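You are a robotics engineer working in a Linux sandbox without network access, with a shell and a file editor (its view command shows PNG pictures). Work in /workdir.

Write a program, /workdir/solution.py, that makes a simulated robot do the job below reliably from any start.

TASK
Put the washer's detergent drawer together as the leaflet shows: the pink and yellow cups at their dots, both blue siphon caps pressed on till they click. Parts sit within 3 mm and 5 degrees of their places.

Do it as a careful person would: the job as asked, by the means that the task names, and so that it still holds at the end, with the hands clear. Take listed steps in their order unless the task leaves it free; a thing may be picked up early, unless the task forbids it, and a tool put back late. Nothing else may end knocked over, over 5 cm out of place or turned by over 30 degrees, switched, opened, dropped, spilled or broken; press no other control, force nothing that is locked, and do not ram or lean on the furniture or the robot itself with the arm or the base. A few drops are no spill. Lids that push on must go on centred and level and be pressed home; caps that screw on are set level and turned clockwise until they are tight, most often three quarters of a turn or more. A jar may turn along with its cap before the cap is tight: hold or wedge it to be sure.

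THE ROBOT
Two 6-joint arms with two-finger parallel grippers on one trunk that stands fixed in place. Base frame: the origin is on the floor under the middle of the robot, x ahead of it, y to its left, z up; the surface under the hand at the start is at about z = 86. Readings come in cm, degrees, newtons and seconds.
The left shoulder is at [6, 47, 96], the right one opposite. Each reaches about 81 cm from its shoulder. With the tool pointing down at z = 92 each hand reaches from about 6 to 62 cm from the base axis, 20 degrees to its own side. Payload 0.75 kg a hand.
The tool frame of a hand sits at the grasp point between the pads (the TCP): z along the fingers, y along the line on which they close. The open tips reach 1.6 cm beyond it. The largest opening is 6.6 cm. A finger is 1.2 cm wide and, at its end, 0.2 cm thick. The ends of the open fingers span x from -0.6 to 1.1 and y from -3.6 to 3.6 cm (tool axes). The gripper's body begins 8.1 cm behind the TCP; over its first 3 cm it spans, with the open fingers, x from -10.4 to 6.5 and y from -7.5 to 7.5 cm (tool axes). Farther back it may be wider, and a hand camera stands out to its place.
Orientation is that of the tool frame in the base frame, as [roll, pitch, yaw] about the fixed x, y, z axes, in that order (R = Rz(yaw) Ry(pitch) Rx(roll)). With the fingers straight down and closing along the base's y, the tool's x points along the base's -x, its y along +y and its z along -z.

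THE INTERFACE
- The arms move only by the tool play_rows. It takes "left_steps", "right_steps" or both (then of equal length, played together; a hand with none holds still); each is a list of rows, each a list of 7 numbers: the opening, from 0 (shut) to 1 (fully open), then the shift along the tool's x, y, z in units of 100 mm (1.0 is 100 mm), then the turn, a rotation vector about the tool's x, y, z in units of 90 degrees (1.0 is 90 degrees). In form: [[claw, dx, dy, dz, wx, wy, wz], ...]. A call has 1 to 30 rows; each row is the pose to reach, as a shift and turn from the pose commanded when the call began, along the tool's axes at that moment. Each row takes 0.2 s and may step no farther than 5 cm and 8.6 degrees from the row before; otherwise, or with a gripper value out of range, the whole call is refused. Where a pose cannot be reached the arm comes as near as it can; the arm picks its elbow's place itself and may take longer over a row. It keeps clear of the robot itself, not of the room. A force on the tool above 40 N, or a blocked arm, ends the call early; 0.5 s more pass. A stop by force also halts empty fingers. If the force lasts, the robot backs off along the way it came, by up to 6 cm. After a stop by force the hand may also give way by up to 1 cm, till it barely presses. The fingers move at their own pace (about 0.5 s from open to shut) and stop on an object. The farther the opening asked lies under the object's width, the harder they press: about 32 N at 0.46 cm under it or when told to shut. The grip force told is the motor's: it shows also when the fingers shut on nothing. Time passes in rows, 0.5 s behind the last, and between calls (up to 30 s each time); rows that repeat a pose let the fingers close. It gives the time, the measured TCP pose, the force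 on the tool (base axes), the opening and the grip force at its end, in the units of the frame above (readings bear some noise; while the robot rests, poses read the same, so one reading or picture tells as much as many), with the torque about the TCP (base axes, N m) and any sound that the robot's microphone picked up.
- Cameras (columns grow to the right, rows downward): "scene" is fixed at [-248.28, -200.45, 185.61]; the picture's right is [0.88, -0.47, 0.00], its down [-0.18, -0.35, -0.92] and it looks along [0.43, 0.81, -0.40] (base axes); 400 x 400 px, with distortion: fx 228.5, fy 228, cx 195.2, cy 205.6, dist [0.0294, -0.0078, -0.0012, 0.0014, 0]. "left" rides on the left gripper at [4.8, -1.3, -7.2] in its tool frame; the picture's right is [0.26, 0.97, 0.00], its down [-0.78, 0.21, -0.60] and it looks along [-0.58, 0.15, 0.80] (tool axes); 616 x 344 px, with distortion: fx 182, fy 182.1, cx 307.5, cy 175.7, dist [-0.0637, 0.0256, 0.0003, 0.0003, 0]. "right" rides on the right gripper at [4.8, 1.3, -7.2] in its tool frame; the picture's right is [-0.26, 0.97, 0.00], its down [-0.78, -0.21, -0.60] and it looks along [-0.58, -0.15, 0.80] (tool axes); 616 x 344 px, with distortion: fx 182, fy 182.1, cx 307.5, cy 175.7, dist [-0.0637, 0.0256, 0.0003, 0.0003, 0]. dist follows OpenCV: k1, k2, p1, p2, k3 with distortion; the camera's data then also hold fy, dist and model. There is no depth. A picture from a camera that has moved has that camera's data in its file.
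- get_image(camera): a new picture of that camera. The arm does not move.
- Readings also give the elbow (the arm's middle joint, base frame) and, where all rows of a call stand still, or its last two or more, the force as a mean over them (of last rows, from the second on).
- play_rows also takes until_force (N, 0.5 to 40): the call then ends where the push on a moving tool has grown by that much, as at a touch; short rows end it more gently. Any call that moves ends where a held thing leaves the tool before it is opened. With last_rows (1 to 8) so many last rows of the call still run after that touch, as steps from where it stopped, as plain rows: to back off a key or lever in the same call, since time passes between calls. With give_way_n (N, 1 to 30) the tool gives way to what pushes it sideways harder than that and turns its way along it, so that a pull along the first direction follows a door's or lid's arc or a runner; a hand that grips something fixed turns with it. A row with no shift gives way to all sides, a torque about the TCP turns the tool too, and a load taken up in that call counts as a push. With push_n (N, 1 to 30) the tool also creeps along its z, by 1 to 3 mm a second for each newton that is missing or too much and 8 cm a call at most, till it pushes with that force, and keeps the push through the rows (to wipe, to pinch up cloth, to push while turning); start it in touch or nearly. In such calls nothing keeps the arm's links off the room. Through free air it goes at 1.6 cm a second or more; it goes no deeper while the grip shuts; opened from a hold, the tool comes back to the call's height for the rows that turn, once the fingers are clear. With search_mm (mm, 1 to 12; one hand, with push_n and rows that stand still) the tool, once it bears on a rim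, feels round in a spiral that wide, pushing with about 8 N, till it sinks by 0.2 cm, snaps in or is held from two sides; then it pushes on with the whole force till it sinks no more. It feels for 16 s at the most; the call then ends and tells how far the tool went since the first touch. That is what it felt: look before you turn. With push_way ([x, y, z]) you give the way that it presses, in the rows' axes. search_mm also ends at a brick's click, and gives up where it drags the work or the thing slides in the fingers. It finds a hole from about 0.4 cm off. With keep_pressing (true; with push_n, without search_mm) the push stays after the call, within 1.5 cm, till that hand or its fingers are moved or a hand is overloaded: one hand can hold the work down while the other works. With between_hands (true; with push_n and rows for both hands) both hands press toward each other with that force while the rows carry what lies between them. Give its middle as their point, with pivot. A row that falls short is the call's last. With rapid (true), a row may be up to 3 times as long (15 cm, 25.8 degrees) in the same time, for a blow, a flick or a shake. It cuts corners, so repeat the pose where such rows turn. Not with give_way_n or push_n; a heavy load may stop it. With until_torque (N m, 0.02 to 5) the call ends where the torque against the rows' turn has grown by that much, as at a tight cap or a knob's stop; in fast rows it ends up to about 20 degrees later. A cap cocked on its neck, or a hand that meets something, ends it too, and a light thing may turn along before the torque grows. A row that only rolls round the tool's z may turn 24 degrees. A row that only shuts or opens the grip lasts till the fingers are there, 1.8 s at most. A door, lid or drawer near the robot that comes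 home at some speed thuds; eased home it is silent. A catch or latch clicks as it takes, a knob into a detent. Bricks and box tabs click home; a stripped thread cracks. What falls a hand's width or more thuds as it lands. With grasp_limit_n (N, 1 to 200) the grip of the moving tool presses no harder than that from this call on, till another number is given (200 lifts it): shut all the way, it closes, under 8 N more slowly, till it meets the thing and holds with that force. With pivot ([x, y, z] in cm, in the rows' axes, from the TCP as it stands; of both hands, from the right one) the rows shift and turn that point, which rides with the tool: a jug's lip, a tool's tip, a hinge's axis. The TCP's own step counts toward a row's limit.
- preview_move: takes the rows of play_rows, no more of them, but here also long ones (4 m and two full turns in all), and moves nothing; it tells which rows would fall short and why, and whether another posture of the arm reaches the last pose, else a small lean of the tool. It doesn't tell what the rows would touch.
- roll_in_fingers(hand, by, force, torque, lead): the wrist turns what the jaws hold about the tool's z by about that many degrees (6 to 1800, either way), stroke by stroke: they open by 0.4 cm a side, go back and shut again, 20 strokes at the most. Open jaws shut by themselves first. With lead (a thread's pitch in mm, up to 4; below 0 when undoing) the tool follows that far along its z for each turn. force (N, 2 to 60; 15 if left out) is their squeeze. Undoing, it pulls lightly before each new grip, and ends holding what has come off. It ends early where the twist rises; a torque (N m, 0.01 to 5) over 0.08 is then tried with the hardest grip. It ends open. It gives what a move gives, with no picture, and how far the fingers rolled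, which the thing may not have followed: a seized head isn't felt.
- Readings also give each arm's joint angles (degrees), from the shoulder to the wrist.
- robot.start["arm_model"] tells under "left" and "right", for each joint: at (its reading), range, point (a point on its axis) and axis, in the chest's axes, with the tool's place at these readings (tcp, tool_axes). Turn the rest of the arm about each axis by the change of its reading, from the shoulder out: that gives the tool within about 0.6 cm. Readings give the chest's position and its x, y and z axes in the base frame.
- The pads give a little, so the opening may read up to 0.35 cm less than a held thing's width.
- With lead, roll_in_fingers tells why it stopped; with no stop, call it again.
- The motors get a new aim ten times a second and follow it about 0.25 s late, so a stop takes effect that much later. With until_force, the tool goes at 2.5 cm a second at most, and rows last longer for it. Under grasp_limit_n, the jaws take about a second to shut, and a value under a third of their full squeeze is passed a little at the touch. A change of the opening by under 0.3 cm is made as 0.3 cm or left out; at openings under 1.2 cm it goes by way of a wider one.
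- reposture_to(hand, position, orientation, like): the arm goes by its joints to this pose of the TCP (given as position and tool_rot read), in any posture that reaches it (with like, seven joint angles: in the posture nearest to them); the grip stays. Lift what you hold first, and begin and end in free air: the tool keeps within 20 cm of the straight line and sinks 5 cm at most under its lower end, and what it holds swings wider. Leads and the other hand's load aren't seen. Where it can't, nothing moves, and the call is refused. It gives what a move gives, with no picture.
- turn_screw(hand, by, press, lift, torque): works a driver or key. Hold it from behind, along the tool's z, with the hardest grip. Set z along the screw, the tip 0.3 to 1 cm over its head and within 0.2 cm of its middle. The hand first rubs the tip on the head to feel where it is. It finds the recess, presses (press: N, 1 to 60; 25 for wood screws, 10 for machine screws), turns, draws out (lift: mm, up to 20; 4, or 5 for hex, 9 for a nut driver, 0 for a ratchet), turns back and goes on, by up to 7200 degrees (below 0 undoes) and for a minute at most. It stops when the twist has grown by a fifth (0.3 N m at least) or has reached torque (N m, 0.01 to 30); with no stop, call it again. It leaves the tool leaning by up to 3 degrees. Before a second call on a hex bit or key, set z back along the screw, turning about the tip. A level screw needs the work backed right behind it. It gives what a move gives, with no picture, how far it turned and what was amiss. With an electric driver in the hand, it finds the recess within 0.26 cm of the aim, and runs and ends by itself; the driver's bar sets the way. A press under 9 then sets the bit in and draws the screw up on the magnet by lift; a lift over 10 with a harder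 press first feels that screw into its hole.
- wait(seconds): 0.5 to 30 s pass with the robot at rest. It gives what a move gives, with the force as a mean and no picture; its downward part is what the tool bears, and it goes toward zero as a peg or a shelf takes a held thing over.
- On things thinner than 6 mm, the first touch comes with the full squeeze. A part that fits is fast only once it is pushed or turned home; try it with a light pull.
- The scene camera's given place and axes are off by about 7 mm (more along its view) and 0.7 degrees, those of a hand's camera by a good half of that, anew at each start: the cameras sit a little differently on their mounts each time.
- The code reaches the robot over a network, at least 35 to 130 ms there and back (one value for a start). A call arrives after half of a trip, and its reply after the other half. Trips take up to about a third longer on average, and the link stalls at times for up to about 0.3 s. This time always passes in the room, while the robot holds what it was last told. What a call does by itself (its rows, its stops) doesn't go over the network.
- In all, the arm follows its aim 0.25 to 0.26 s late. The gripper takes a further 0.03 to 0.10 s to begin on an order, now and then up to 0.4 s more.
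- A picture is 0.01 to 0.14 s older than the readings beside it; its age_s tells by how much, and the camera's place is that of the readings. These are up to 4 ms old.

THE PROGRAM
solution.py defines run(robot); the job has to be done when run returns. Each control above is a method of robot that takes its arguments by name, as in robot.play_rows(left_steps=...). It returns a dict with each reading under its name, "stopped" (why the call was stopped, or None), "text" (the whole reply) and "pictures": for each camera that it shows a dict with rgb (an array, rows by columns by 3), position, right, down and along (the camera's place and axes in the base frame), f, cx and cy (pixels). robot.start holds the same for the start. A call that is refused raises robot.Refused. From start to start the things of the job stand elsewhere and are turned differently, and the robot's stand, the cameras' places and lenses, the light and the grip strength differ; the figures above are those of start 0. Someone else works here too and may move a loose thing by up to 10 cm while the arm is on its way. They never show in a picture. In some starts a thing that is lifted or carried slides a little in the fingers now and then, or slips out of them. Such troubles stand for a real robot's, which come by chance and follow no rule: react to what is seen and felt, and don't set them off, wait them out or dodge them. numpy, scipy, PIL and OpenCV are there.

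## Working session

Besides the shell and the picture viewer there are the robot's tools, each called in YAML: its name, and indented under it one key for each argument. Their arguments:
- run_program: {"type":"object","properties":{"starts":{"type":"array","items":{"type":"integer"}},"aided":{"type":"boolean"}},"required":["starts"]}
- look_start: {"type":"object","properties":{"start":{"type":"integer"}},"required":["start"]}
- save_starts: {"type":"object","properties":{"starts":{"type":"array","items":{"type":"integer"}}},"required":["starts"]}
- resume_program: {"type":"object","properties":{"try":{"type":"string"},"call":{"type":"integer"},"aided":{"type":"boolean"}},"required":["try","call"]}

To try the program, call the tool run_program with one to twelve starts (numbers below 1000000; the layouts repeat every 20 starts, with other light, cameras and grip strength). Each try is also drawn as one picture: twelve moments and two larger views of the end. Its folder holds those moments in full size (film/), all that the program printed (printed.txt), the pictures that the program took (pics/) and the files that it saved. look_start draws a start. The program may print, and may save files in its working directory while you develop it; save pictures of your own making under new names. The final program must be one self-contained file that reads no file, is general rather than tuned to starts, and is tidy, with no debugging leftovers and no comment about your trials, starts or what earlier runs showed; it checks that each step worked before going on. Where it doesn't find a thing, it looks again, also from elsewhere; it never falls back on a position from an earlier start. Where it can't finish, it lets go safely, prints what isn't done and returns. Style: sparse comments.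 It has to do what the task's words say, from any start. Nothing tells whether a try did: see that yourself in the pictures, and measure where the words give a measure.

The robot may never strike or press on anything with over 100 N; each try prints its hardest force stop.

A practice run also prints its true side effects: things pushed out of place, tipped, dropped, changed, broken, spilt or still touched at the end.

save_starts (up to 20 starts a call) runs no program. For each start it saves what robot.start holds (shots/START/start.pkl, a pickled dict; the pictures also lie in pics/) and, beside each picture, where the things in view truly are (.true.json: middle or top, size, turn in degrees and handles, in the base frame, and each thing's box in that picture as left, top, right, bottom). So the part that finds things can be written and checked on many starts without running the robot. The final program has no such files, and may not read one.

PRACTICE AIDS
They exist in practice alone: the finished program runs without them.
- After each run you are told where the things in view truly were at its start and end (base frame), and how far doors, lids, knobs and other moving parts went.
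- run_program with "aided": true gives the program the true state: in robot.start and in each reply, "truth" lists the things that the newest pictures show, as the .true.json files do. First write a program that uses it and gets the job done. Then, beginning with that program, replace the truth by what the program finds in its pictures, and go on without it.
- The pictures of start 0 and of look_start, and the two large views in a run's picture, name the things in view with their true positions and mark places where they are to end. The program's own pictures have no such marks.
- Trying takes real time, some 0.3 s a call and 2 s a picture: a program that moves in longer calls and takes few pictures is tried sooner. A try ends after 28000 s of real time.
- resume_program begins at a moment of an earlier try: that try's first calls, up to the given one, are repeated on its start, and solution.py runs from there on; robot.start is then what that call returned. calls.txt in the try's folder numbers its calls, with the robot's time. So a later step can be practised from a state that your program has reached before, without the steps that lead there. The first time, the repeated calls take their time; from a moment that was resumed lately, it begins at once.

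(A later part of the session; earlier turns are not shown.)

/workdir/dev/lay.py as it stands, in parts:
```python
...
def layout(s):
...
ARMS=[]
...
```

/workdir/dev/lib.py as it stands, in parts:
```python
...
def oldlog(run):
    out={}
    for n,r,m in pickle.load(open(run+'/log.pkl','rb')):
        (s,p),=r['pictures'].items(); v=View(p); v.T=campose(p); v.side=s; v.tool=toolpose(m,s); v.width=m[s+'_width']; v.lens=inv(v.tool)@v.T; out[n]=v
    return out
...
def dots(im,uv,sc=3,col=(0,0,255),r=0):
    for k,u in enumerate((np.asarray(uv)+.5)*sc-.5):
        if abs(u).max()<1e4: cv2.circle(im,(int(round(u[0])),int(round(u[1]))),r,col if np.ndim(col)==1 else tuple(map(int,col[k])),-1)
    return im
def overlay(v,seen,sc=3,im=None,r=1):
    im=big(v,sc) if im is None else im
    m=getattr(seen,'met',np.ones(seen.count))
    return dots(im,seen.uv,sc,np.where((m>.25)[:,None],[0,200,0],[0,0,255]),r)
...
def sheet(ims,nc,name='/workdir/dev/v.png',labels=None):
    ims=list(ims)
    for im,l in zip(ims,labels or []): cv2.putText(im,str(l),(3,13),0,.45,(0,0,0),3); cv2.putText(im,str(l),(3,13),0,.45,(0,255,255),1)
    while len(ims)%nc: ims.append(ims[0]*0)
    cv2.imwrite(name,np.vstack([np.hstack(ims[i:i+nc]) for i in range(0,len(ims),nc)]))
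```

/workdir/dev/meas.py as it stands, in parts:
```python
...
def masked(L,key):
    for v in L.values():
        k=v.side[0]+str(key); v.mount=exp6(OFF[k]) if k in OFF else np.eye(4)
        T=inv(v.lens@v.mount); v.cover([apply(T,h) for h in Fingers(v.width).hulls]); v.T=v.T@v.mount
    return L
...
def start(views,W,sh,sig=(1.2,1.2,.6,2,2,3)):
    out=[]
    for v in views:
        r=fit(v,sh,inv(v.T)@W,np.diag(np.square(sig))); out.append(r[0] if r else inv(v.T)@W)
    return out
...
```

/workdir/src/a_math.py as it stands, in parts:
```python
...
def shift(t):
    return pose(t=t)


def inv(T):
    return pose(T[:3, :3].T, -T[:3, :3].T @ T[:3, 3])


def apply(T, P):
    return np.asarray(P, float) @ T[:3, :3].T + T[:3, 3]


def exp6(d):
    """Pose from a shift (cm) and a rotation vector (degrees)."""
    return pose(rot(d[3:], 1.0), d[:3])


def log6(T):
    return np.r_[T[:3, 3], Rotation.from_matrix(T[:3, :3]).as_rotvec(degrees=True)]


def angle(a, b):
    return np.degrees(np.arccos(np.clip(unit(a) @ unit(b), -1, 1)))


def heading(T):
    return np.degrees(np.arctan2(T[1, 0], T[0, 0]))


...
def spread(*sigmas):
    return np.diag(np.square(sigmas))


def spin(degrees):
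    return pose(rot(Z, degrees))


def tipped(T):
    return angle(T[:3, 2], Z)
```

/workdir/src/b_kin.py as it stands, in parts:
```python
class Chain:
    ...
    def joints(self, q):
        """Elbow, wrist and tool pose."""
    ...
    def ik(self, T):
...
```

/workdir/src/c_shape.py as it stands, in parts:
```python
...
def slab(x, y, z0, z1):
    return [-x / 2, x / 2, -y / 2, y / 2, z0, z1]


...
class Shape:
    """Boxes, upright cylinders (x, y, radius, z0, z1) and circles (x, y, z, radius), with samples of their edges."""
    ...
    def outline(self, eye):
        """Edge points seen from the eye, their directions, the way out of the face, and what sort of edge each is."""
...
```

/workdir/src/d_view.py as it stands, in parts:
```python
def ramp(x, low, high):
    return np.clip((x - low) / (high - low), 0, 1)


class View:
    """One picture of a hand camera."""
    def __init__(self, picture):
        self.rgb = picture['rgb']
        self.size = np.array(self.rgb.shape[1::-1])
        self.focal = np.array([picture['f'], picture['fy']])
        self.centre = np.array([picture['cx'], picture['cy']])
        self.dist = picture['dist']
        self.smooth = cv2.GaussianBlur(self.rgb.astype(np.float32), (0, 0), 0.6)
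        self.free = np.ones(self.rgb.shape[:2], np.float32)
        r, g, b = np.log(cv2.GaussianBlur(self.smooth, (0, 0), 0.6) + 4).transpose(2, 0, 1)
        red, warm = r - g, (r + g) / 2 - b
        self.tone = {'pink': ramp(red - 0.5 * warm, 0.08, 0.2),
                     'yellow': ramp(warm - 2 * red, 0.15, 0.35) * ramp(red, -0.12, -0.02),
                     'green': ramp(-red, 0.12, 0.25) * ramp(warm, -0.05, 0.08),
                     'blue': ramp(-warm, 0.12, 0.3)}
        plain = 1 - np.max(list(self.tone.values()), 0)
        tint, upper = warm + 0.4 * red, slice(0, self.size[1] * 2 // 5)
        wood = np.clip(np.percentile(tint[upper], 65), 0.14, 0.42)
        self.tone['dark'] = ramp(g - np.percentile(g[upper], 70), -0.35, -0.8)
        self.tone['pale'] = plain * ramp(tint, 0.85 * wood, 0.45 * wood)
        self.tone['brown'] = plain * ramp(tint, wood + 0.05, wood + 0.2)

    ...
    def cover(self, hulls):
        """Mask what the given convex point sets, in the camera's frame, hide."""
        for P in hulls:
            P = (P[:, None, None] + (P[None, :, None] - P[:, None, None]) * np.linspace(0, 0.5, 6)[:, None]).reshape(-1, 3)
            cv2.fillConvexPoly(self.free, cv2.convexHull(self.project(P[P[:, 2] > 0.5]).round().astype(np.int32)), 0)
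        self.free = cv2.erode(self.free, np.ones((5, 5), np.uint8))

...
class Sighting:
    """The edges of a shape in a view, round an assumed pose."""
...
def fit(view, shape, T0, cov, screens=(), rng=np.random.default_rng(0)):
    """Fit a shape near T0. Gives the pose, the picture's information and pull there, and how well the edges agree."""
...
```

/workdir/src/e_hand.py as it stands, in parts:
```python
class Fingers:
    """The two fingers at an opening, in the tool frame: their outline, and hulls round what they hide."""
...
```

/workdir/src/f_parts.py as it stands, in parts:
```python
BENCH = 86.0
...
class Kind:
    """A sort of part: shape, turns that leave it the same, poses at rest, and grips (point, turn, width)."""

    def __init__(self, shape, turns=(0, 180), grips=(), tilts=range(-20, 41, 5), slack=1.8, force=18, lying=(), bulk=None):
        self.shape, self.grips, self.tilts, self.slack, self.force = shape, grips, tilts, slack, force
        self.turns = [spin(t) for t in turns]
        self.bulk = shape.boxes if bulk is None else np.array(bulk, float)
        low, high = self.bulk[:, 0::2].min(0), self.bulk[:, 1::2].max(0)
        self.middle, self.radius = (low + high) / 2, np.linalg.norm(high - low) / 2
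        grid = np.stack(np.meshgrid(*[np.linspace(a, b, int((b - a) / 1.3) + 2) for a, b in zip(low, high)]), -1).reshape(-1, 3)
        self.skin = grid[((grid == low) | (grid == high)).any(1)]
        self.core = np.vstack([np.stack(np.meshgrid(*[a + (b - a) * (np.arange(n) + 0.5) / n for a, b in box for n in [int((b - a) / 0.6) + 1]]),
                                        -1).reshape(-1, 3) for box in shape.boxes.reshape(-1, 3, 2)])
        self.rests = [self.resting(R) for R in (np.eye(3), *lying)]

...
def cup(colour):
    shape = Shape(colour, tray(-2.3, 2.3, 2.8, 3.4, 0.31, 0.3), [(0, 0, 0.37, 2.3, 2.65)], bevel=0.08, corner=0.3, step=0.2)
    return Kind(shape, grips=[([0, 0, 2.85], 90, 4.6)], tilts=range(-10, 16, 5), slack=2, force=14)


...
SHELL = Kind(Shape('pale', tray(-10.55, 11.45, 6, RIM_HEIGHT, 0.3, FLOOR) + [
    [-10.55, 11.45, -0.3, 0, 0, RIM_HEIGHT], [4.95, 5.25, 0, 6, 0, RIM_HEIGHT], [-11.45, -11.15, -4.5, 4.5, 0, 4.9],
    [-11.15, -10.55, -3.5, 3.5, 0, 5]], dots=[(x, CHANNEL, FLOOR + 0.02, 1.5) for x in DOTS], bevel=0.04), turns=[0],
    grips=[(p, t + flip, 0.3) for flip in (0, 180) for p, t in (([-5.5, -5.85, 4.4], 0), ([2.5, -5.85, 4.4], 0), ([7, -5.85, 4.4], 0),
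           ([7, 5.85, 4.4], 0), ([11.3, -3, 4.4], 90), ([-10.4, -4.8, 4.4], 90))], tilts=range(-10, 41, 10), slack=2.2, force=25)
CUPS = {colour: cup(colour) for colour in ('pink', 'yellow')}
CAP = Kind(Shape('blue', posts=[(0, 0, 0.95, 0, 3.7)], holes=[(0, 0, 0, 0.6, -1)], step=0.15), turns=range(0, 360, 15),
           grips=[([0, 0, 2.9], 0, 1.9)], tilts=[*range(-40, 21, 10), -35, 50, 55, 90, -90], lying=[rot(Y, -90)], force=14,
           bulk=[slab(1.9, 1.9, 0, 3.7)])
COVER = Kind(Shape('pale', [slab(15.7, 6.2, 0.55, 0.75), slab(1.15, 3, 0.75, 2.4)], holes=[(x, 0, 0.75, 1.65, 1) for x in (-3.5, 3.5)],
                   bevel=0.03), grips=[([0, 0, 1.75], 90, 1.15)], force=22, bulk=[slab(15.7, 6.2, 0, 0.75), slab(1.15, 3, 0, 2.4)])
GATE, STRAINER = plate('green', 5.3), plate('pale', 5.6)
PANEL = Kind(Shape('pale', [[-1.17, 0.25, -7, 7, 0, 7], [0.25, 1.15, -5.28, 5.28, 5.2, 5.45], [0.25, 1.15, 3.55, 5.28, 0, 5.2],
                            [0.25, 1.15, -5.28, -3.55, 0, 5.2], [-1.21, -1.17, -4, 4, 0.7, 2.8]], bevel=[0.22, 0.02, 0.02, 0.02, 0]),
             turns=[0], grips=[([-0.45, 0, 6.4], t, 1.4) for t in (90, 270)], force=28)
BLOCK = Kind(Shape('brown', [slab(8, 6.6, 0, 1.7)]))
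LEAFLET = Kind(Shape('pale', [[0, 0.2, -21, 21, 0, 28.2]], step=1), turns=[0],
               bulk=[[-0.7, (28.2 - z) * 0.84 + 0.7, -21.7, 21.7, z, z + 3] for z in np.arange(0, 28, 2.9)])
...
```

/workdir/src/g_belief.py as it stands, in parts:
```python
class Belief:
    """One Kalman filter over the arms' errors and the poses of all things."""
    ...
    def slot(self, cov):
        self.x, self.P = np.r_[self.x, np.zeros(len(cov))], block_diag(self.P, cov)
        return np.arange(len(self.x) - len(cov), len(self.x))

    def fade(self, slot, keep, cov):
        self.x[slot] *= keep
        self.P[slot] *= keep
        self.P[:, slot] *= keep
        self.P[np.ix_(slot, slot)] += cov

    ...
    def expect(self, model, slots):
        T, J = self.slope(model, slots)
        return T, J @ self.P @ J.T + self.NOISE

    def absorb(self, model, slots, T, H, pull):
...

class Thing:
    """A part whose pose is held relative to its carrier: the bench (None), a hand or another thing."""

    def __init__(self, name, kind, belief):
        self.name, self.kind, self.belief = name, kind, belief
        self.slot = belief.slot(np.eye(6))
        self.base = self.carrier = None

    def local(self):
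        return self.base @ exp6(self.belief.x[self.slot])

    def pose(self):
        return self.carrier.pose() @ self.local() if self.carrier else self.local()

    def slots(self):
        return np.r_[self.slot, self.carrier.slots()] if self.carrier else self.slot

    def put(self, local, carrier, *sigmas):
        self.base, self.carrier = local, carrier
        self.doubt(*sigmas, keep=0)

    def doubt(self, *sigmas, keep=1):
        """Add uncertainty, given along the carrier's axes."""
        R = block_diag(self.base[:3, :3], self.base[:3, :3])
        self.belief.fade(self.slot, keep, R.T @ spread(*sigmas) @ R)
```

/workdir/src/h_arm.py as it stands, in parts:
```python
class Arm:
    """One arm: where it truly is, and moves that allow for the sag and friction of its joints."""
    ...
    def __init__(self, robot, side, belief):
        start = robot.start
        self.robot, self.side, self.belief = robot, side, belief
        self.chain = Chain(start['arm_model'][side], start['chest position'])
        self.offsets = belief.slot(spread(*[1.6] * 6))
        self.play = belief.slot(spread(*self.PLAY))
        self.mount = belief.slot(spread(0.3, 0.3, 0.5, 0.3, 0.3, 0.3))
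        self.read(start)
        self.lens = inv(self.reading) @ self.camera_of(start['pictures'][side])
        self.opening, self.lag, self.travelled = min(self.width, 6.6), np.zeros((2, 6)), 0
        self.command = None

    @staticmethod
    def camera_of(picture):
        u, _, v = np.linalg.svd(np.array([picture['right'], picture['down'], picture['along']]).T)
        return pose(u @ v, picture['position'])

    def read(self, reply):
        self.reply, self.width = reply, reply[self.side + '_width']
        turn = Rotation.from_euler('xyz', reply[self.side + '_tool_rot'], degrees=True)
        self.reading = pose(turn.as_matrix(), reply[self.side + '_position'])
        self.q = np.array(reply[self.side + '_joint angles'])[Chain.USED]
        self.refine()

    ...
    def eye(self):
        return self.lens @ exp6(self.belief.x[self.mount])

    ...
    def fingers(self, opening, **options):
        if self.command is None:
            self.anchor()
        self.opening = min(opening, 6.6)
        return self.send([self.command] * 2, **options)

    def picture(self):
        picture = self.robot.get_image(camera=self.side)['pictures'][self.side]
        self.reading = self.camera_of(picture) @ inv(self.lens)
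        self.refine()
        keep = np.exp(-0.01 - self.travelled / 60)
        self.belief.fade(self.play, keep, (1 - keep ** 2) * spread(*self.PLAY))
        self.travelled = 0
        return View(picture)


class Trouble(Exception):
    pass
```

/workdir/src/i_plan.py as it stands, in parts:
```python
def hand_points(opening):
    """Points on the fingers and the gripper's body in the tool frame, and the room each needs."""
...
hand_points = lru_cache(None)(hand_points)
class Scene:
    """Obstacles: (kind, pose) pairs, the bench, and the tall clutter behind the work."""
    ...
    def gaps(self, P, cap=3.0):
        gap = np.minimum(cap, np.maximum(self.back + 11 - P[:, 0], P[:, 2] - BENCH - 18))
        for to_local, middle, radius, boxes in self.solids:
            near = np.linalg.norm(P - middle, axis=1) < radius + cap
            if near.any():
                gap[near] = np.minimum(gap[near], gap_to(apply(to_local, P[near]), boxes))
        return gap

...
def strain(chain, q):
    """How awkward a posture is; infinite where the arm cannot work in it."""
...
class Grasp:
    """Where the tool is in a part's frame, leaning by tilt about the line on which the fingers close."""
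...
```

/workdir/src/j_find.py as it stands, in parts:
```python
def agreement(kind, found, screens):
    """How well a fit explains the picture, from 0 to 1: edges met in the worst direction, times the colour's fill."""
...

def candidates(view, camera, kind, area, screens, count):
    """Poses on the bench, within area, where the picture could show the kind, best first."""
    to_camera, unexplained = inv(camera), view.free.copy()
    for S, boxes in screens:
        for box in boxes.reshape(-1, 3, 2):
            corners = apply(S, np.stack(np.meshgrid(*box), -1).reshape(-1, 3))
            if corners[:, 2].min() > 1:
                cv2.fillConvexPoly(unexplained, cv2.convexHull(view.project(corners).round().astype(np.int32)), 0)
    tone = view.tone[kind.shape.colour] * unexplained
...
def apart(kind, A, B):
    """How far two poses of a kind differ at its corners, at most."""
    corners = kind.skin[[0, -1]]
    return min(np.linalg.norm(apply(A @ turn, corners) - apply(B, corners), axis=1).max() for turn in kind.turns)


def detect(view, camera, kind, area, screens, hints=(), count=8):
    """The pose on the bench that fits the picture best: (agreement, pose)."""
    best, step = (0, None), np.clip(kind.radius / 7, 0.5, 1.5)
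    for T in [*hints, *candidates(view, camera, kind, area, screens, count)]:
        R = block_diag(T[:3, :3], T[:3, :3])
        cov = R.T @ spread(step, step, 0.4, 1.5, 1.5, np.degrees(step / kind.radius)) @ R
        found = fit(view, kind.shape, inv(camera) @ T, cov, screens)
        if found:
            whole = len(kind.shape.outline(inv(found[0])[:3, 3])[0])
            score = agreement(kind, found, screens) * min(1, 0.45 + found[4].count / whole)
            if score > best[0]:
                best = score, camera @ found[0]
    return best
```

View /workdir/dev/v.png

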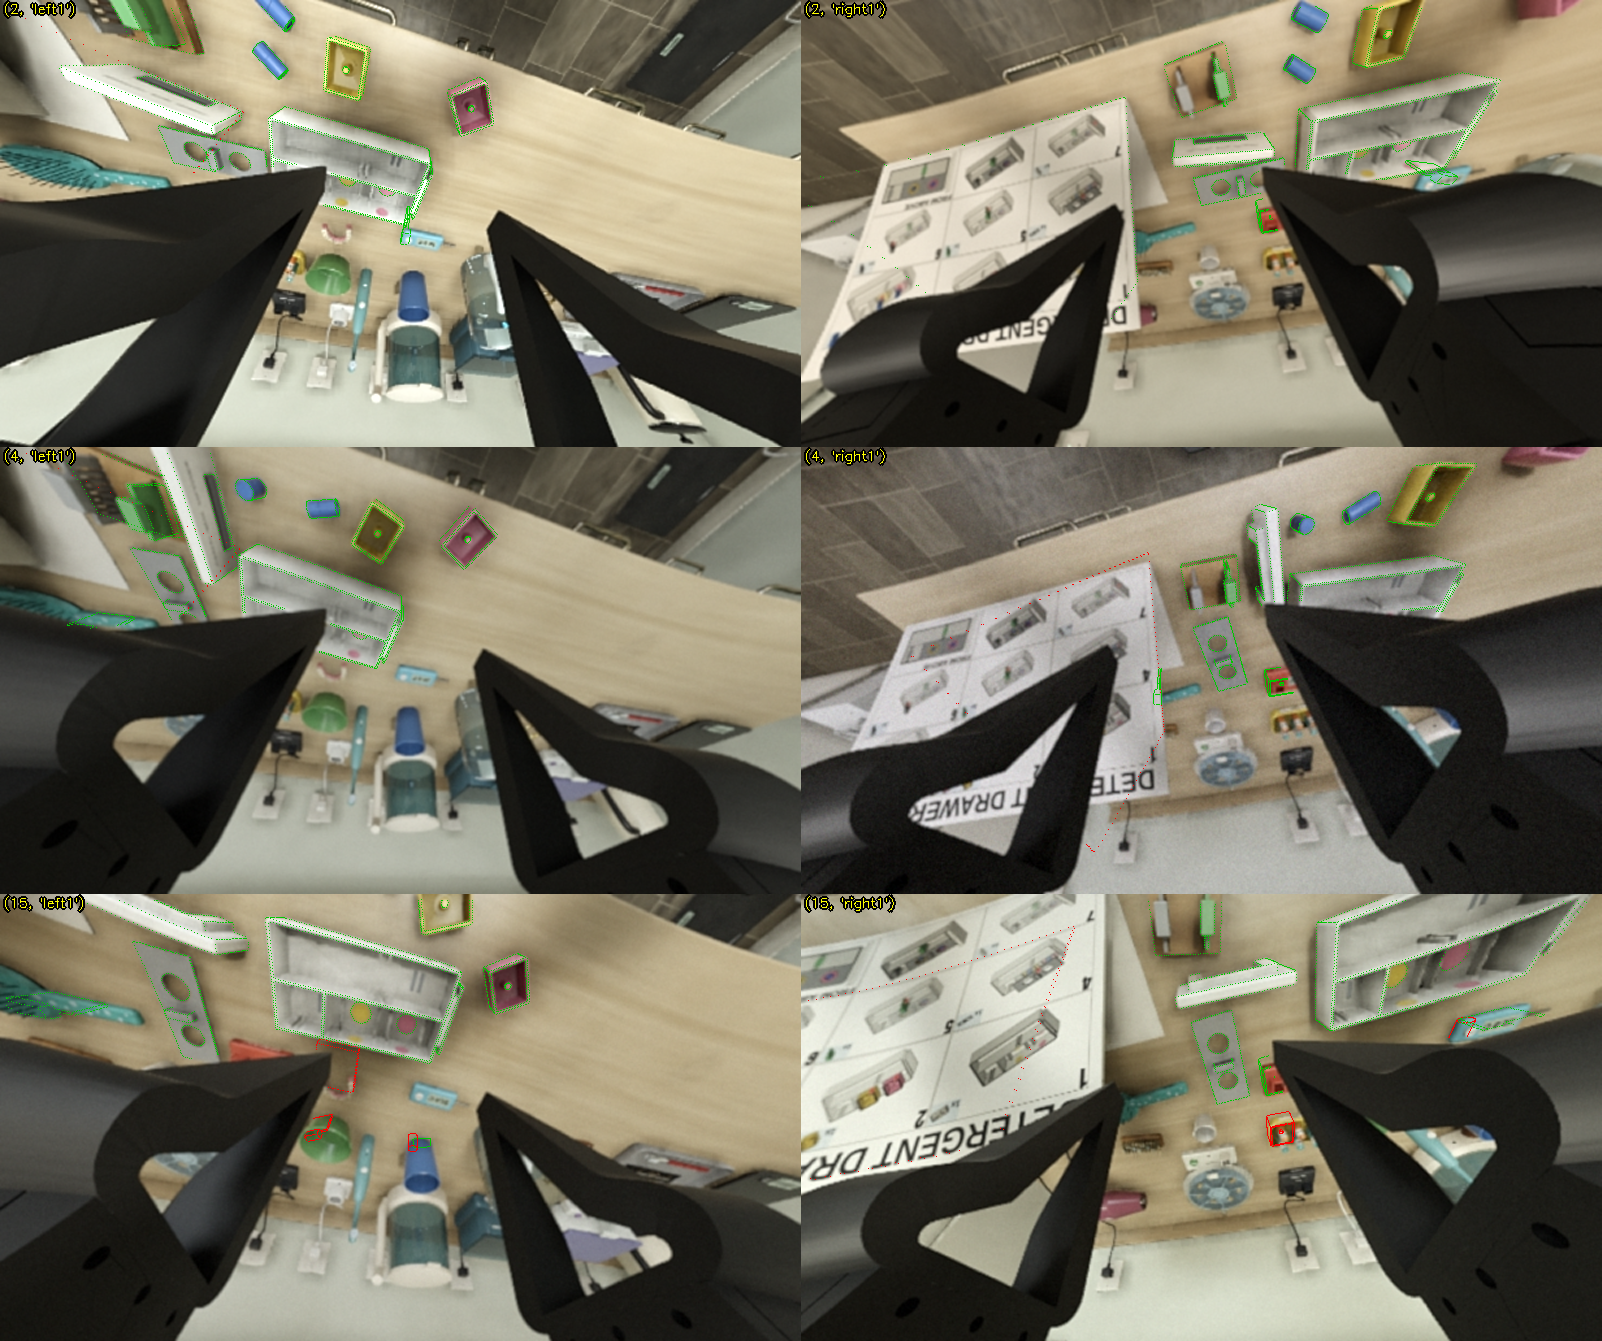

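```bash
cd /workdir; cat > dev/d3.py <<'E'
exec(open('dev/lay.py').read())
# colour statistics of parts vs clutter
for s,n in ((2,'left1'),(4,'left1'),(15,'left1'),(7,'left1'),(16,'left1'),(2,'right0'),(4,'right0'),(15,'right1'),(7,'right0'),(16,'right0')):
    v=masked(oldlog(f'runs/010_start{s}'),s)[n]
    r,g,b=np.log(cv2.GaussianBlur(v.smooth,(0,0),.6)+4).transpose(2,0,1)
    N,lab,st,c=cv2.connectedComponentsWithStats((v.tone['pink']>.8).astype(np.uint8))
    print(s,n,[(int(c[k,0]),int(c[k,1]),round(float(np.median((r-g)[lab==k])),2),round(float(np.median((b-g)[lab==k])),2)) for k in range(1,N) if st[k,4]>60])
E
python3 dev/d3.py
```

```text
2 left1 [(362, 81, 0.48, 0.12), (510, 223, 0.46, -0.06)]
4 left1 [(359, 69, 0.42, 0.1), (495, 208, 0.38, -0.06)]
15 left1 [(389, 68, 0.49, 0.07), (312, 99, 0.46, 0.06), (194, 121, 0.59, -0.24), (529, 208, 0.46, -0.1)]
7 left1 [(222, 54, 0.17, 0.13), (337, 103, 0.47, 0.17), (178, 117, 0.53, -0.16), (535, 205, 0.42, -0.0)]
16 left1 [(391, 38, 0.42, 0.09), (318, 116, 0.45, 0.09), (188, 122, 0.61, -0.24), (536, 212, 0.53, -0.08)]
2 right0 [(517, 60, 0.52, 0.06), (361, 187, 0.64, -0.29)]
4 right0 [(530, 57, 0.46, 0.14), (370, 195, 0.58, -0.19)]
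15 right1 [(502, 47, 0.43, 0.05), (362, 143, 0.69, -0.31), (71, 145, 0.38, 0.02), (244, 238, 0.45, 0.04)]
7 right0 [(524, 62, 0.54, 0.14), (392, 93, 0.32, 0.09), (360, 161, 0.6, -0.22), (259, 245, 0.47, 0.08)]
16 right0 [(548, 18, 0.59, 0.09), (467, 114, 0.33, 0.09), (363, 171, 0.72, -0.3), (247, 252, 0.49, 0.07)]
```

```bash
cd /workdir; cat > dev/p2.py <<'E'
exec(open('dev/lay.py').read())
def rooms(sc,chain,q,opening):
    elbow,wrist,T=chain.joints(q); pts,need=hand_points(round(opening,1)); P=apply(T,pts)
    gap=np.minimum(sc.gaps(P),P[:,2]-BENCH-.1)-need
    links=np.vstack([wrist+np.linspace(0,8,4)[:,None]*T[:3,2],np.linspace(wrist,elbow,12)])
    return gap[need<.5].min(),gap[need>.5].min(),sc.gaps(links,12.).min()
for name in ('cover','panel','strainer'):
  print(name)
  for s in range(20):
    Lo=layout(s); back=max(apply(T,k.skin)[:,0].max() for n,(k,T) in Lo.items() if n!='leaflet'); k,T=Lo[name]; out=f'{s:2d}'
    sc=Scene(list(Lo.values()),back)
    grips=list(k.grips)+([([0,0,1.75],0,3)] if name=='cover' else [])
    for a in ARMS:
      for p,turn,w in grips:
        best=None
        for tilt in range(-20,61,5):
          for S in k.turns:
            g=Grasp(k,np.array(p,float),turn,w,tilt); q=a.chain.ik(T@S@g.tool); c=strain(a.chain,q)
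            if c<np.inf:
                r=rooms(sc,a.chain,q,g.opening); sc_=min(r[0]+.3,r[1],(r[2]-3.5)/2)
                key=min(sc_,.6)*10-c-(tilt/35)**2
                if best is None or key>best[0]: best=key,tilt,c,r
        if best: out+=f' | {a.side[0]}{turn} t{best[1]} s{best[2]:.1f} f{best[3][0]:.1f} b{best[3][1]:.1f} L{best[3][2]:.1f}'
    print(out)
E
python3 dev/p2.py
```

```text
cover
 0 | r90 t-20 s0.5 f0.2 b1.3 L7.4 | r0 t10 s2.3 f0.2 b2.2 L1.8
 1 | l90 t-20 s0.7 f0.2 b0.9 L7.0 | l0 t-20 s0.7 f0.2 b2.2 L10.0 | r90 t-20 s2.2 f0.2 b0.9 L6.7 | r0 t20 s0.9 f0.2 b1.5 L0.2
 2 | r90 t-20 s1.0 f0.2 b1.2 L6.8 | r0 t20 s2.2 f0.2 b1.1 L-0.1
 3 | l0 t50 s1.7 f0.2 b-0.8 L7.3 | r90 t10 s0.0 f0.2 b1.0 L5.0 | r0 t-10 s0.3 f0.2 b2.1 L5.1
 4 | r90 t50 s1.3 f-1.1 b-2.0 L-0.6 | r0 t20 s1.1 f0.2 b-1.7 L1.9
 5 | r90 t5 s2.3 f0.3 b1.5 L0.3 | r0 t30 s0.2 f0.1 b-0.0 L3.8
 6 | r90 t5 s0.2 f0.3 b1.6 L5.2 | r0 t0 s0.6 f0.3 b2.4 L4.7
 7 | r90 t-15 s0.4 f0.2 b0.8 L4.7 | r0 t-15 s0.0 f0.2 b1.6 L5.0
 8 | r90 t5 s0.0 f0.3 b1.6 L5.3 | r0 t0 s0.0 f0.3 b2.4 L4.7
 9 | l0 t55 s2.0 f-0.3 b-0.7 L4.3 | r90 t-15 s0.3 f0.2 b1.3 L4.7 | r0 t-15 s1.0 f0.1 b1.6 L4.3
10 | l0 t45 s2.3 f0.1 b0.2 L7.0 | r90 t-20 s0.2 f0.2 b0.9 L4.1 | r0 t-15 s1.9 f0.2 b1.6 L2.9
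11 | l0 t55 s2.0 f0.2 b0.3 L6.9 | r90 t-20 s0.3 f0.2 b0.9 L5.9 | r0 t10 s1.5 f0.2 b2.1 L0.4
12 | r90 t-15 s0.4 f0.2 b1.3 L5.0 | r0 t-5 s2.3 f0.3 b2.4 L3.2
13 | l0 t55 s2.4 f0.2 b-0.4 L4.8 | r90 t5 s0.0 f0.3 b2.4 L4.8 | r0 t-5 s0.0 f0.3 b2.4 L5.6
14 | r90 t10 s0.0 f0.2 b0.7 L4.7 | r0 t-10 s0.7 f0.2 b2.1 L5.2
15 | r90 t-5 s1.2 f0.3 b2.4 L-0.2 | r0 t40 s0.4 f0.1 b-0.8 L1.4
16 | l0 t50 s2.5 f0.2 b-0.0 L8.3 | r90 t-15 s0.2 f0.2 b1.7 L5.2 | r0 t-15 s1.9 f0.2 b1.6 L4.2
17 | l0 t50 s2.8 f0.2 b-0.6 L5.6 | r90 t-20 s0.2 f0.2 b0.6 L4.2 | r0 t-20 s2.0 f0.2 b1.2 L3.4
18 | l0 t55 s2.2 f0.2 b-0.6 L4.7 | r90 t-20 s0.4 f0.2 b0.9 L3.5 | r0 t25 s0.2 f0.2 b-0.9 L-0.7
19 | r0 t55 s0.9 f0.2 b0.5 L4.3
panel
 0 | l270 t50 s0.8 f0.1 b1.7 L8.4 | r90 t0 s0.2 f0.2 b2.4 L8.1 | r270 t5 s0.7 f0.2 b0.8 L8.6
 1 | l90 t-20 s0.8 f0.1 b2.4 L11.4 | l270 t20 s0.4 f0.1 b1.4 L11.7 | r90 t0 s0.6 f0.3 b2.0 L6.3 | r270 t10 s3.1 f0.2 b-0.8 L7.2
 2 | r90 t5 s0.5 f0.2 b2.4 L7.4 | r270 t5 s2.6 f0.2 b-0.1 L8.8
 3 | l90 t-20 s1.2 f0.1 b2.4 L11.4 | l270 t25 s0.3 f0.1 b2.4 L11.3 | r90 t0 s0.1 f0.2 b2.4 L11.5 | r270 t0 s0.7 f0.2 b2.4 L11.2
 4 | l90 t50 s1.3 f0.1 b1.7 L8.4 | r90 t15 s0.3 f0.1 b2.4 L12.0 | r270 t-15 s0.4 f0.2 b2.4 L11.8
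 5 | l270 t45 s0.5 f0.1 b2.1 L9.0 | r90 t0 s0.0 f0.2 b2.4 L6.4 | r270 t15 s0.5 f0.1 b1.2 L8.9
 6 | r90 t0 s0.0 f0.2 b2.4 L9.0 | r270 t10 s0.7 f0.2 b1.3 L10.3
 7 | l270 t45 s0.5 f0.1 b2.1 L9.0 | r90 t0 s0.0 f0.2 b2.4 L8.8 | r270 t0 s0.2 f0.2 b0.7 L8.4
 8 | l270 t50 s0.6 f0.1 b1.1 L8.4 | r90 t0 s0.0 f0.2 b2.4 L10.5 | r270 t0 s0.4 f0.2 b1.4 L10.1
 9 | l270 t50 s0.7 f0.1 b1.3 L8.4 | r90 t0 s0.0 f0.2 b2.1 L5.8 | r270 t20 s0.7 f0.1 b1.5 L8.8
10 | l270 t45 s0.6 f0.1 b2.1 L9.0 | r90 t0 s0.0 f0.2 b2.2 L5.1 | r270 t15 s0.7 f0.1 b0.4 L7.3
11 | l270 t45 s0.7 f0.1 b2.1 L9.0 | r90 t0 s0.2 f0.2 b2.4 L6.7 | r270 t15 s2.7 f0.1 b0.7 L8.6
12 | l270 t55 s1.8 f0.1 b1.4 L7.9 | r90 t0 s0.0 f0.2 b2.4 L7.2 | r270 t15 s1.7 f0.1 b1.3 L9.3
13 | l270 t50 s0.8 f0.1 b1.7 L8.4 | r90 t0 s0.0 f0.2 b2.4 L9.0 | r270 t15 s0.4 f0.1 b1.2 L11.9
14 | l270 t60 s2.8 f0.2 b0.5 L7.4 | r90 t0 s0.0 f0.2 b1.5 L7.5 | r270 t20 s0.3 f0.1 b0.9 L11.7
15 | l90 t40 s0.7 f0.1 b2.4 L9.6 | r90 t10 s0.9 f0.2 b0.5 L4.9 | r270 t-5 s0.1 f0.2 b2.4 L4.6
16 | l270 t45 s0.4 f0.1 b2.1 L9.0 | r90 t0 s0.0 f0.2 b2.4 L6.9 | r270 t15 s0.5 f0.1 b1.3 L9.4
17 | l270 t45 s0.8 f0.1 b2.1 L9.0 | r90 t0 s0.0 f0.2 b1.4 L5.0 | r270 t20 s0.7 f0.1 b0.9 L7.9
18 | l270 t45 s0.7 f0.1 b2.1 L9.0 | r90 t0 s0.8 f0.2 b2.4 L5.3 | r270 t5 s2.2 f0.2 b-0.9 L5.5
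19 | l270 t45 s0.7 f0.1 b1.9 L9.0 | r90 t15 s1.1 f0.1 b2.0 L4.6 | r270 t-15 s1.1 f0.2 b-2.0 L4.2
strainer
 0 | l90 t55 s1.7 f0.8 b2.4 L11.4 | r90 t0 s0.0 f0.8 b1.2 L8.3
 1 | l90 t-15 s0.2 f0.8 b2.4 L12.0 | r90 t0 s0.0 f0.8 b1.7 L10.5
 2 | r90 t10 s0.0 f0.8 b1.0 L10.1
 3 | r90 t0 s0.0 f0.8 b0.9 L7.6
 4 | r90 t30 s0.2 f0.7 b0.9 L8.3
 5 | l90 t35 s0.6 f0.8 b2.4 L11.7 | r90 t0 s0.0 f0.8 b2.4 L12.0
 6 | r90 t20 s0.1 f0.6 b0.8 L8.5
 7 | r90 t0 s0.0 f0.8 b2.4 L12.0
 8 | r90 t10 s0.0 f0.8 b1.1 L9.1
 9 | r90 t30 s0.2 f0.6 b1.0 L8.8
10 | r90 t-15 s0.0 f0.8 b0.7 L5.3
11 | l90 t40 s1.5 f0.8 b2.4 L11.6 | r90 t0 s0.0 f0.8 b2.4 L11.6
12 | r90 t15 s0.0 f0.8 b0.7 L8.2
13 | r90 t-15 s0.1 f0.8 b0.8 L9.5
14 | r90 t5 s0.0 f0.8 b0.7 L8.3
15 | r90 t45 s0.6 f0.3 b0.8 L9.0
16 | r90 t30 s0.3 f0.6 b1.0 L9.1
17 | r90 t25 s0.2 f0.3 b0.9 L8.3
18 | l90 t55 s3.1 f0.8 b2.4 L11.4 | r90 t0 s0.0 f0.8 b1.4 L9.0
19 | r90 t10 s0.0 f0.8 b1.2 L8.6
```

```bash
cd /workdir; python3 - <<'E'
s=open('src/d_view.py').read()
s=s.replace("'pink': ramp(red - 0.5 * warm, 0.08, 0.2),","'pink': ramp(red - 0.5 * warm, 0.08, 0.2) * ramp(b - g, -0.16, -0.06),")
open('src/d_view.py','w').write(s)

s=open('src/h_arm.py').read()
s=s.replace("""        self.command = None

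    @staticmethod""","""        self.command = None
        self.calibrate(View(start['pictures'][side]))

    def calibrate(self, view):
        \"\"\"Find how the camera sits on its mount from the outline of the fingers.\"\"\"
        def model():
            return inv(self.eye())
        found = fit(view, Fingers(self.width), *self.belief.expect(model, self.mount))
        if found and found[3] > 0.3:
            self.belief.absorb(model, self.mount, *found[:3])

    @staticmethod""")
s=s.replace("""        self.travelled = 0
        return View(picture)
""","""        self.travelled = 0
        view = View(picture)
        view.cover([apply(inv(self.eye()), hull) for hull in Fingers(self.width).hulls])
        return view
""")
open('src/h_arm.py','w').write(s)

s=open('src/j_find.py').read()
a=s.index('def detect(')
s=s[:a]+'''def rate(view, kind, T, cov, screens):
    """Fit a kind near T: (agreement, share of its outline in view, the fit)."""
    found = fit(view, kind.shape, T, cov, screens)
    if not found:
        return 0, 0, None
    return agreement(kind, found, screens), found[4].count / len(kind.shape.outline(inv(found[0])[:3, 3])[0]), found


def detect(view, camera, doubt, kind, poses, screens):
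    """Of poses on the bench, and the look-alikes of the best, the one that fits best: (score, pose)."""
    step = np.clip(kind.radius / 7, 0.5, 1.5)

    def tried(T):
        R = block_diag(T[:3, :3], T[:3, :3])
        cov = R.T @ spread(step, step, 0.2 + 0.15 * doubt, doubt, doubt, np.degrees(step / kind.radius)) @ R
        score, shown, found = rate(view, kind, inv(camera) @ T, cov, screens)
        return (score * min(1, 0.45 + shown), camera @ found[0]) if found else (0, T)

    best = max(map(tried, poses), key=lambda item: item[0], default=(0, None))
    if best[0] > 0.2:
        best = max([best, *[tried(best[1] @ twin) for twin in kind.twins]], key=lambda item: item[0])
    return best
'''
s=s.replace("def candidates(view, camera, kind, area, screens, count):","def candidates(view, camera, kind, area, screens, count=8):")
open('src/j_find.py','w').write(s)

s=open('src/f_parts.py').read()
s=s.replace("""force=18, lying=(), bulk=None):
        self.shape, self.grips, self.tilts, self.slack, self.force = shape, grips, tilts, slack, force
""","""force=18, lying=(), bulk=None,
                 twins=(), rolls=(0,)):
        self.shape, self.grips, self.tilts, self.rolls, self.slack, self.force = shape, grips, tilts, rolls, slack, force
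        self.twins = twins
""")
s=s.replace("tilts=range(-10, 41, 10), slack=2.2, force=25)","tilts=range(-10, 41, 10), slack=2.2, force=25,\n    twins=[shift(0.9 * X) @ spin(180)])")
s=s.replace("tilts=range(-10, 16, 5), slack=2, force=14)","tilts=range(-10, 16, 5), slack=2, force=14, twins=[spin(90)])")
s=s.replace("for t in (90, 270)], force=28)","for t in (90, 270)], force=28,\n             twins=[shift(-0.9 * X) @ spin(180)])")
s=s.replace("BLOCK = Kind(Shape('brown', [slab(8, 6.6, 0, 1.7)]))","BLOCK = Kind(Shape('brown', [slab(8, 6.6, 0, 1.7)]), twins=[spin(90)])")
s+='''KINDS = {'shell': SHELL, **CUPS, 'panel': PANEL, 'cap 1': CAP, 'cap 2': CAP, 'gate': GATE, 'cover': COVER, 'block': BLOCK,
         'strainer': STRAINER, 'leaflet': LEAFLET}
'''
open('src/f_parts.py','w').write(s)
E
cat > src/k_world.py <<'E'


class World:
    """What is known of the arms and the things, kept up to date from pictures."""
    WORK, SHEET = (18, 68, -28, 48), (15, 60, -62, -24)

    def __init__(self, robot):
        self.belief = Belief()
        self.arms = [Arm(robot, side, self.belief) for side in ('left', 'right')]
        self.things = {name: Thing(name, kind, self.belief) for name, kind in KINDS.items()}
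        self.shell = self.things['shell']

    def known(self, *but):
        return [t for t in self.things.values() if t.base is not None and t not in but]

    def screens(self, arm, thing, near=False):
        to_camera = inv(arm.camera())
        others = [(to_camera @ t.pose(), t.kind) for t in self.known(thing)]
        if near:
            def cone(T, kind):
                middle = apply(T, kind.middle)
                return middle, np.degrees(np.arcsin(min(1, (kind.radius + 1) / np.linalg.norm(middle))))
            axis, half = cone(to_camera @ thing.pose(), thing.kind)
            others = [other for other in others if angle(axis, cone(*other)[0]) < half + cone(*other)[1]]
        return [(T, kind.shape.boxes) for T, kind in others]

    @staticmethod
    def relation(arm, thing):
        return lambda: inv(arm.camera()) @ thing.pose(), np.r_[arm.slots(), arm.mount, thing.slots()]

    def track(self, arm, view, thing, jolt=None):
        """Update a thing from a view. Gives the agreement, or None if too little of it shows. It may have moved by jolt."""
        relation, screens = self.relation(arm, thing), self.screens(arm, thing, True)
        T, cov = self.belief.expect(*relation)
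        if Sighting(view, thing.kind.shape, T, screens).count < max(15, 0.15 * len(thing.kind.shape.outline(inv(T)[:3, 3])[0])):
            return None
        score, _, found = rate(view, thing.kind, T, cov, screens)
        if jolt:
            other, _, moved = rate(view, thing.kind, T, cov + thing.scatter(*jolt), screens)
            if other > max(score + 0.06, FAIR):
                thing.doubt(*jolt)
                score, found = other, moved
        if score > FAIR:
            self.belief.absorb(*relation, *found[:3])
        return score

    def search(self, arm, view, thing, area, beat):
        """Look for a thing anywhere in an area of the bench, and move it there if it scores over beat."""
        kind, camera, screens = thing.kind, arm.camera(), self.screens(arm, thing)
        block = self.things['block']
        if kind in (GATE, STRAINER) and block.base is not None:
            slots = [block.pose() @ shift([x, 0, 0.5]) for x in (-2.3, 2.3)]
            taken = [t.pose()[:3, 3] for t in self.known(thing) if t.kind in (GATE, STRAINER)]
            poses = [T for T in slots if all(np.linalg.norm(T[:3, 3] - p) > 2 for p in taken)]
        elif kind is STRAINER:
            return 0
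        else:
            poses = candidates(view, camera, kind, area, screens)
        doubt = np.sqrt(np.trace(self.belief.expect(arm.camera, np.r_[arm.slots(), arm.mount])[1][3:5, 3:5]))
        score, T = detect(view, camera, np.clip(doubt, 0.5, 3), kind, poses, screens)
        if score <= beat:
            return 0
        thing.rest(T, 2, 10)
        relation = self.relation(arm, thing)
        found = fit(view, kind.shape, inv(camera) @ T, spread(0.1, 0.1, 0.1, 0.5, 0.5, 0.5), screens)
        if found:
            self.belief.absorb(*relation, *found[:3])
        thing.score = score
        return score

    def scan(self, arm, wanted=None):
        """One picture: follow what is known and look for what is not, or is in doubt."""
        view = arm.picture()
        scores = {t: self.track(arm, view, t) for t in self.known() if t.score > GOOD}
        for thing in self.things.values():
            if thing.base is not None and thing not in scores:
                scores[thing] = self.track(arm, view, thing)
            thing.score = max(thing.score, scores.get(thing) or 0)
            if thing.carrier is None and thing.score < SURE and (wanted is None or thing in wanted):
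                self.search(arm, view, thing, self.SHEET if thing.kind is LEAFLET else self.WORK, max(GOOD, thing.score + 0.04))
        return view


FAIR, GOOD, SURE = 0.3, 0.38, 0.52
E
python3 - <<'E'
s=open('/workdir/src/g_belief.py').read()
a=s.index('class Thing')
s=s[:a]+'''class Thing:
    """A part whose pose is held relative to its carrier: the bench (None), a hand or another thing."""

    def __init__(self, name, kind, belief):
        self.name, self.kind, self.belief = name, kind, belief
        self.slot = belief.slot(np.eye(6))
        self.base = self.carrier = None
        self.score = 0

    def local(self):
        return self.base @ exp6(self.belief.x[self.slot])

    def pose(self):
        return self.carrier.pose() @ self.local() if self.carrier else self.local()

    def middle(self):
        return apply(self.pose(), self.kind.middle)

    def slots(self):
        return np.r_[self.slot, self.carrier.slots()] if self.carrier else self.slot

    def put(self, local, carrier, *sigmas):
        self.base, self.carrier = local, carrier
        self.doubt(*sigmas, keep=0)

    def rest(self, T, far, turned):
        """Lay the thing on the bench in the pose of rest nearest to T."""
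        options = []
        for rest in self.kind.rests:
            for turn in self.kind.turns:
                D = T @ turn @ inv(rest)
                options.append((tipped(D), shift([D[0, 3], D[1, 3], 0]) @ spin(heading(D)) @ rest))
        self.put(min(options, key=lambda option: option[0])[1], None, far, far, 0.03, 0.15, 0.15, turned)

    def scatter(self, *sigmas):
        """Covariance of the pose from deviations along the carrier's axes."""
        R = block_diag(self.base[:3, :3], self.base[:3, :3])
        return R.T @ spread(*sigmas) @ R

    def doubt(self, *sigmas, keep=1):
        self.belief.fade(self.slot, keep, self.scatter(*sigmas))
'''
open('/workdir/src/g_belief.py','w').write(s)
E
cat > dev/d4.py <<'E'
exec(open('dev/lay.py').read())
import multiprocessing as mp
class Mock:
    def __init__(s,n): s.start=pickle.load(open(f'shots/{n}/start.pkl','rb'))
    def get_image(s,camera): return s.next
def err(W,Lo):
    out=''
    for n,t in W.things.items():
        if t.base is None: out+=f' {n[:4]} -'; continue
        c=[T for k,T in Lo.values() if k is t.kind]
        if t.kind is CAP: e=min([np.linalg.norm(t.middle()-apply(T,CAP.middle)) for T in c] or [99])
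        else: e=min([apart(t.kind,t.pose(),T) for T in c] or [99])
        out+=f' {n[:4]} {t.score:.2f}/{e:.1f}'
    return out
def draw(W,arm,v,sc=1.3):
    im=big(v,sc)
    for t in W.known(): dots(im,Sighting(v,t.kind.shape,inv(arm.camera())@t.pose(),W.screens(arm,t,True)).uv,sc,(0,0,255))
    return im
def one(s):
    r=Mock(s); W=World(r); Lo=layout(s); log={n:(a,b) for n,a,b in pickle.load(open(f'runs/010_start{s}/log.pkl','rb'))}; out=''; ims=[]
    for n in ('right0','right1','left0','left1'):
        arm=W.arms[n[0]=='r']; r.next,m=log[n]; arm.read(m); arm.travelled=50; t0=time.time()
        v=W.scan(arm); out+=f'{s} {n}'+err(W,Lo)+f' t={time.time()-t0:.0f}\n'; ims.append(draw(W,arm,v))
    return out,ims
if __name__=='__main__':
    cv2.setNumThreads(1)
    with mp.Pool(2) as p: R=p.map(one,list(map(int,sys.argv[1].split(','))))
    for o,_ in R: print(o,end='')
    sheet([ims[1] for _,ims in R][:6],2)
E
OMP_NUM_THREADS=1 python3 dev/d4.py 2,4,7,15,16
```

```text
2 right0 shel - pink 0.51/2.5 yell 0.56/1.6 pane 0.58/0.9 cap  0.56/1.0 cap  0.55/1.1 gate - cove 0.65/4.2 bloc 0.64/0.8 stra 0.61/0.7 leaf - t=8
2 right1 shel 0.47/2.0 pink 0.51/2.3 yell 0.57/1.7 pane 0.58/1.2 cap  0.56/1.4 cap  0.55/1.4 gate 0.48/1.1 cove 0.70/3.2 bloc 0.64/1.1 stra 0.65/1.0 leaf - t=4
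2 left0 shel 0.55/0.9 pink 0.57/1.2 yell 0.57/0.8 pane 0.61/0.5 cap  0.69/0.7 cap  0.76/0.7 gate 0.57/0.5 cove 0.70/2.6 bloc 0.79/0.6 stra 0.65/0.5 leaf - t=1
2 left1 shel 0.56/0.8 pink 0.60/1.0 yell 0.65/0.7 pane 0.61/0.4 cap  0.69/0.6 cap  0.76/0.6 gate 0.68/0.4 cove 0.76/2.6 bloc 0.79/0.5 stra 0.65/0.4 leaf - t=1
4 right0 shel - pink 0.59/5.4 yell 0.58/4.6 pane 0.46/37.9 cap  0.64/4.1 cap  0.63/3.3 gate 0.40/2.7 cove 0.66/3.6 bloc 0.62/3.1 stra 0.46/2.9 leaf 0.43/5.8 t=8
4 right1 shel 0.41/5.1 pink 0.59/5.3 yell 0.58/4.5 pane 0.54/3.1 cap  0.64/3.9 cap  0.63/3.2 gate 0.51/2.5 cove 0.66/3.3 bloc 0.67/2.9 stra 0.54/2.3 leaf 0.43/5.3 t=4
4 left0 shel 0.53/4.1 pink 0.59/4.9 yell 0.58/4.2 pane 0.54/2.9 cap  0.64/3.6 cap  0.70/3.0 gate 0.51/2.3 cove 0.66/3.0 bloc 0.67/2.7 stra 0.54/2.1 leaf 0.43/5.1 t=3
4 left1 shel 0.53/2.4 pink 0.59/2.9 yell 0.58/2.6 pane 0.54/2.0 cap  0.64/2.1 cap  0.70/2.0 gate 0.55/2.0 cove 0.67/2.2 bloc 0.67/2.0 stra 0.54/1.7 leaf 0.43/5.1 t=0
7 right0 shel 0.45/3.8 pink 0.43/4.4 yell 0.52/2.8 pane 0.55/1.4 cap  0.66/1.8 cap  0.54/1.7 gate - cove 0.68/1.9 bloc 0.57/27.9 stra - leaf - t=8
7 right1 shel 0.45/3.1 pink 0.45/3.6 yell 0.52/2.5 pane 0.61/1.6 cap  0.66/1.8 cap  0.54/1.8 gate - cove 0.78/1.6 bloc 0.57/27.5 stra - leaf - t=4
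7 left0 shel 0.51/1.0 pink 0.49/1.2 yell 0.52/0.7 pane 0.61/0.3 cap  0.66/0.5 cap  0.54/0.6 gate - cove 0.78/0.4 bloc 0.57/28.1 stra - leaf - t=4
7 left1 shel 0.51/0.2 pink 0.54/0.1 yell 0.52/0.1 pane 0.61/0.3 cap  0.66/0.2 cap  0.54/0.3 gate - cove 0.78/0.3 bloc 0.57/28.4 stra - leaf - t=4
15 right0 shel 0.52/0.9 pink 0.45/1.0 yell 0.55/0.7 pane 0.68/0.5 cap  0.63/0.5 cap  0.59/0.2 gate 0.45/0.4 cove 0.69/1.1 bloc 0.58/27.2 stra - leaf - t=7
15 right1 shel 0.52/0.8 pink 0.45/0.8 yell 0.55/0.7 pane 0.68/0.5 cap  0.63/0.6 cap  0.59/0.3 gate 0.61/0.3 cove 0.69/0.8 bloc 0.58/27.4 stra - leaf - t=3
15 left0 shel 0.55/0.4 pink 0.46/0.2 yell 0.55/0.2 pane 0.68/0.4 cap  0.63/0.1 cap  0.59/0.2 gate 0.61/0.4 cove 0.69/0.6 bloc 0.58/27.2 stra - leaf - t=1
15 left1 shel 0.55/0.4 pink 0.50/0.4 yell 0.55/0.3 pane 0.68/0.4 cap  0.63/0.4 cap  0.59/0.4 gate 0.61/0.4 cove 0.75/0.4 bloc 0.58/27.2 stra - leaf - t=1
16 right0 shel 0.54/4.4 pink 0.50/4.4 yell 0.62/3.1 pane 0.62/2.1 cap  0.74/4.9 cap  0.75/4.9 gate 0.54/1.3 cove 0.76/2.5 bloc 0.62/28.7 stra - leaf - t=7
16 right1 shel 0.54/4.1 pink 0.50/4.1 yell 0.62/3.0 pane 0.63/2.2 cap  0.74/5.0 cap  0.75/5.0 gate 0.68/1.6 cove 0.78/2.5 bloc 0.62/28.8 stra - leaf - t=1
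16 left0 shel 0.59/1.2 pink 0.61/1.0 yell 0.65/0.7 pane 0.63/0.7 cap  0.74/3.2 cap  0.75/3.2 gate 0.68/0.5 cove 0.78/0.9 bloc 0.62/28.0 stra - leaf - t=1
16 left1 shel 0.64/0.2 pink 0.72/0.1 yell 0.73/0.2 pane 0.63/0.3 cap  0.74/2.6 cap  0.75/2.6 gate 0.68/0.3 cove 0.80/0.4 bloc 0.62/27.7 stra - leaf - t=0
```

```bash
cd /workdir; cat > dev/d5.py <<'E'
exec(open('dev/d4.py').read().split("def one")[0])
def one(s):
    r=Mock(s); W=World(r); Lo=layout(s); log={n:(a,b) for n,a,b in pickle.load(open(f'runs/010_start{s}/log.pkl','rb'))}; out=''; ims=[]
    for n,(k,T) in Lo.items():
        n=n.replace('cap','cap ')
        if n in('shell','pink','yellow','panel','block','gate'): W.things[n].rest(T,.1,1)
    for n in ('right1','right0'):
        arm=W.arms[1]; r.next,m=log[n]; arm.read(m); arm.travelled=50; v=arm.picture()
        for t in W.known(): W.track(arm,v,t)
    T=inv(arm.camera())@Lo['leaflet'][1]; im=big(v,2); dots(im,Sighting(v,LEAFLET.shape,T).uv,2,(255,0,0),2)
    sc,sh,f=rate(v,LEAFLET,T,spread(1,1,1,1,1,2),[]); print(s,sc,sh,f[3],log6(inv(T)@f[0]),v.tone['pale'][200:220,100:200].mean())
    return overlay(v,f[4],2,im,2)[100:650,:700]
sheet([one(s) for s in (4,7,15,16)],2)
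E
python3 dev/d5.py
```

```text
4 0.522525670913524 0.6428571428571429 0.6008734478247942 [-0.168  0.567  0.419 -0.543  0.674 -0.662] 0.9084678
7 0.31394721030550843 0.5571428571428572 0.39635568127305804 [ 0.035  0.508 -0.085 -0.26   0.19   0.2  ] 0.8243229
15 0.37711716298075193 0.5714285714285714 0.49414875882985865 [ 0.048  0.262 -0.159 -0.472  0.248 -0.705] 0.4405673
16 0.39376976136698616 0.5142857142857142 0.542664968048632 [-0.34   0.141  0.275 -0.699 -0.039 -0.565] 0.7755436
```

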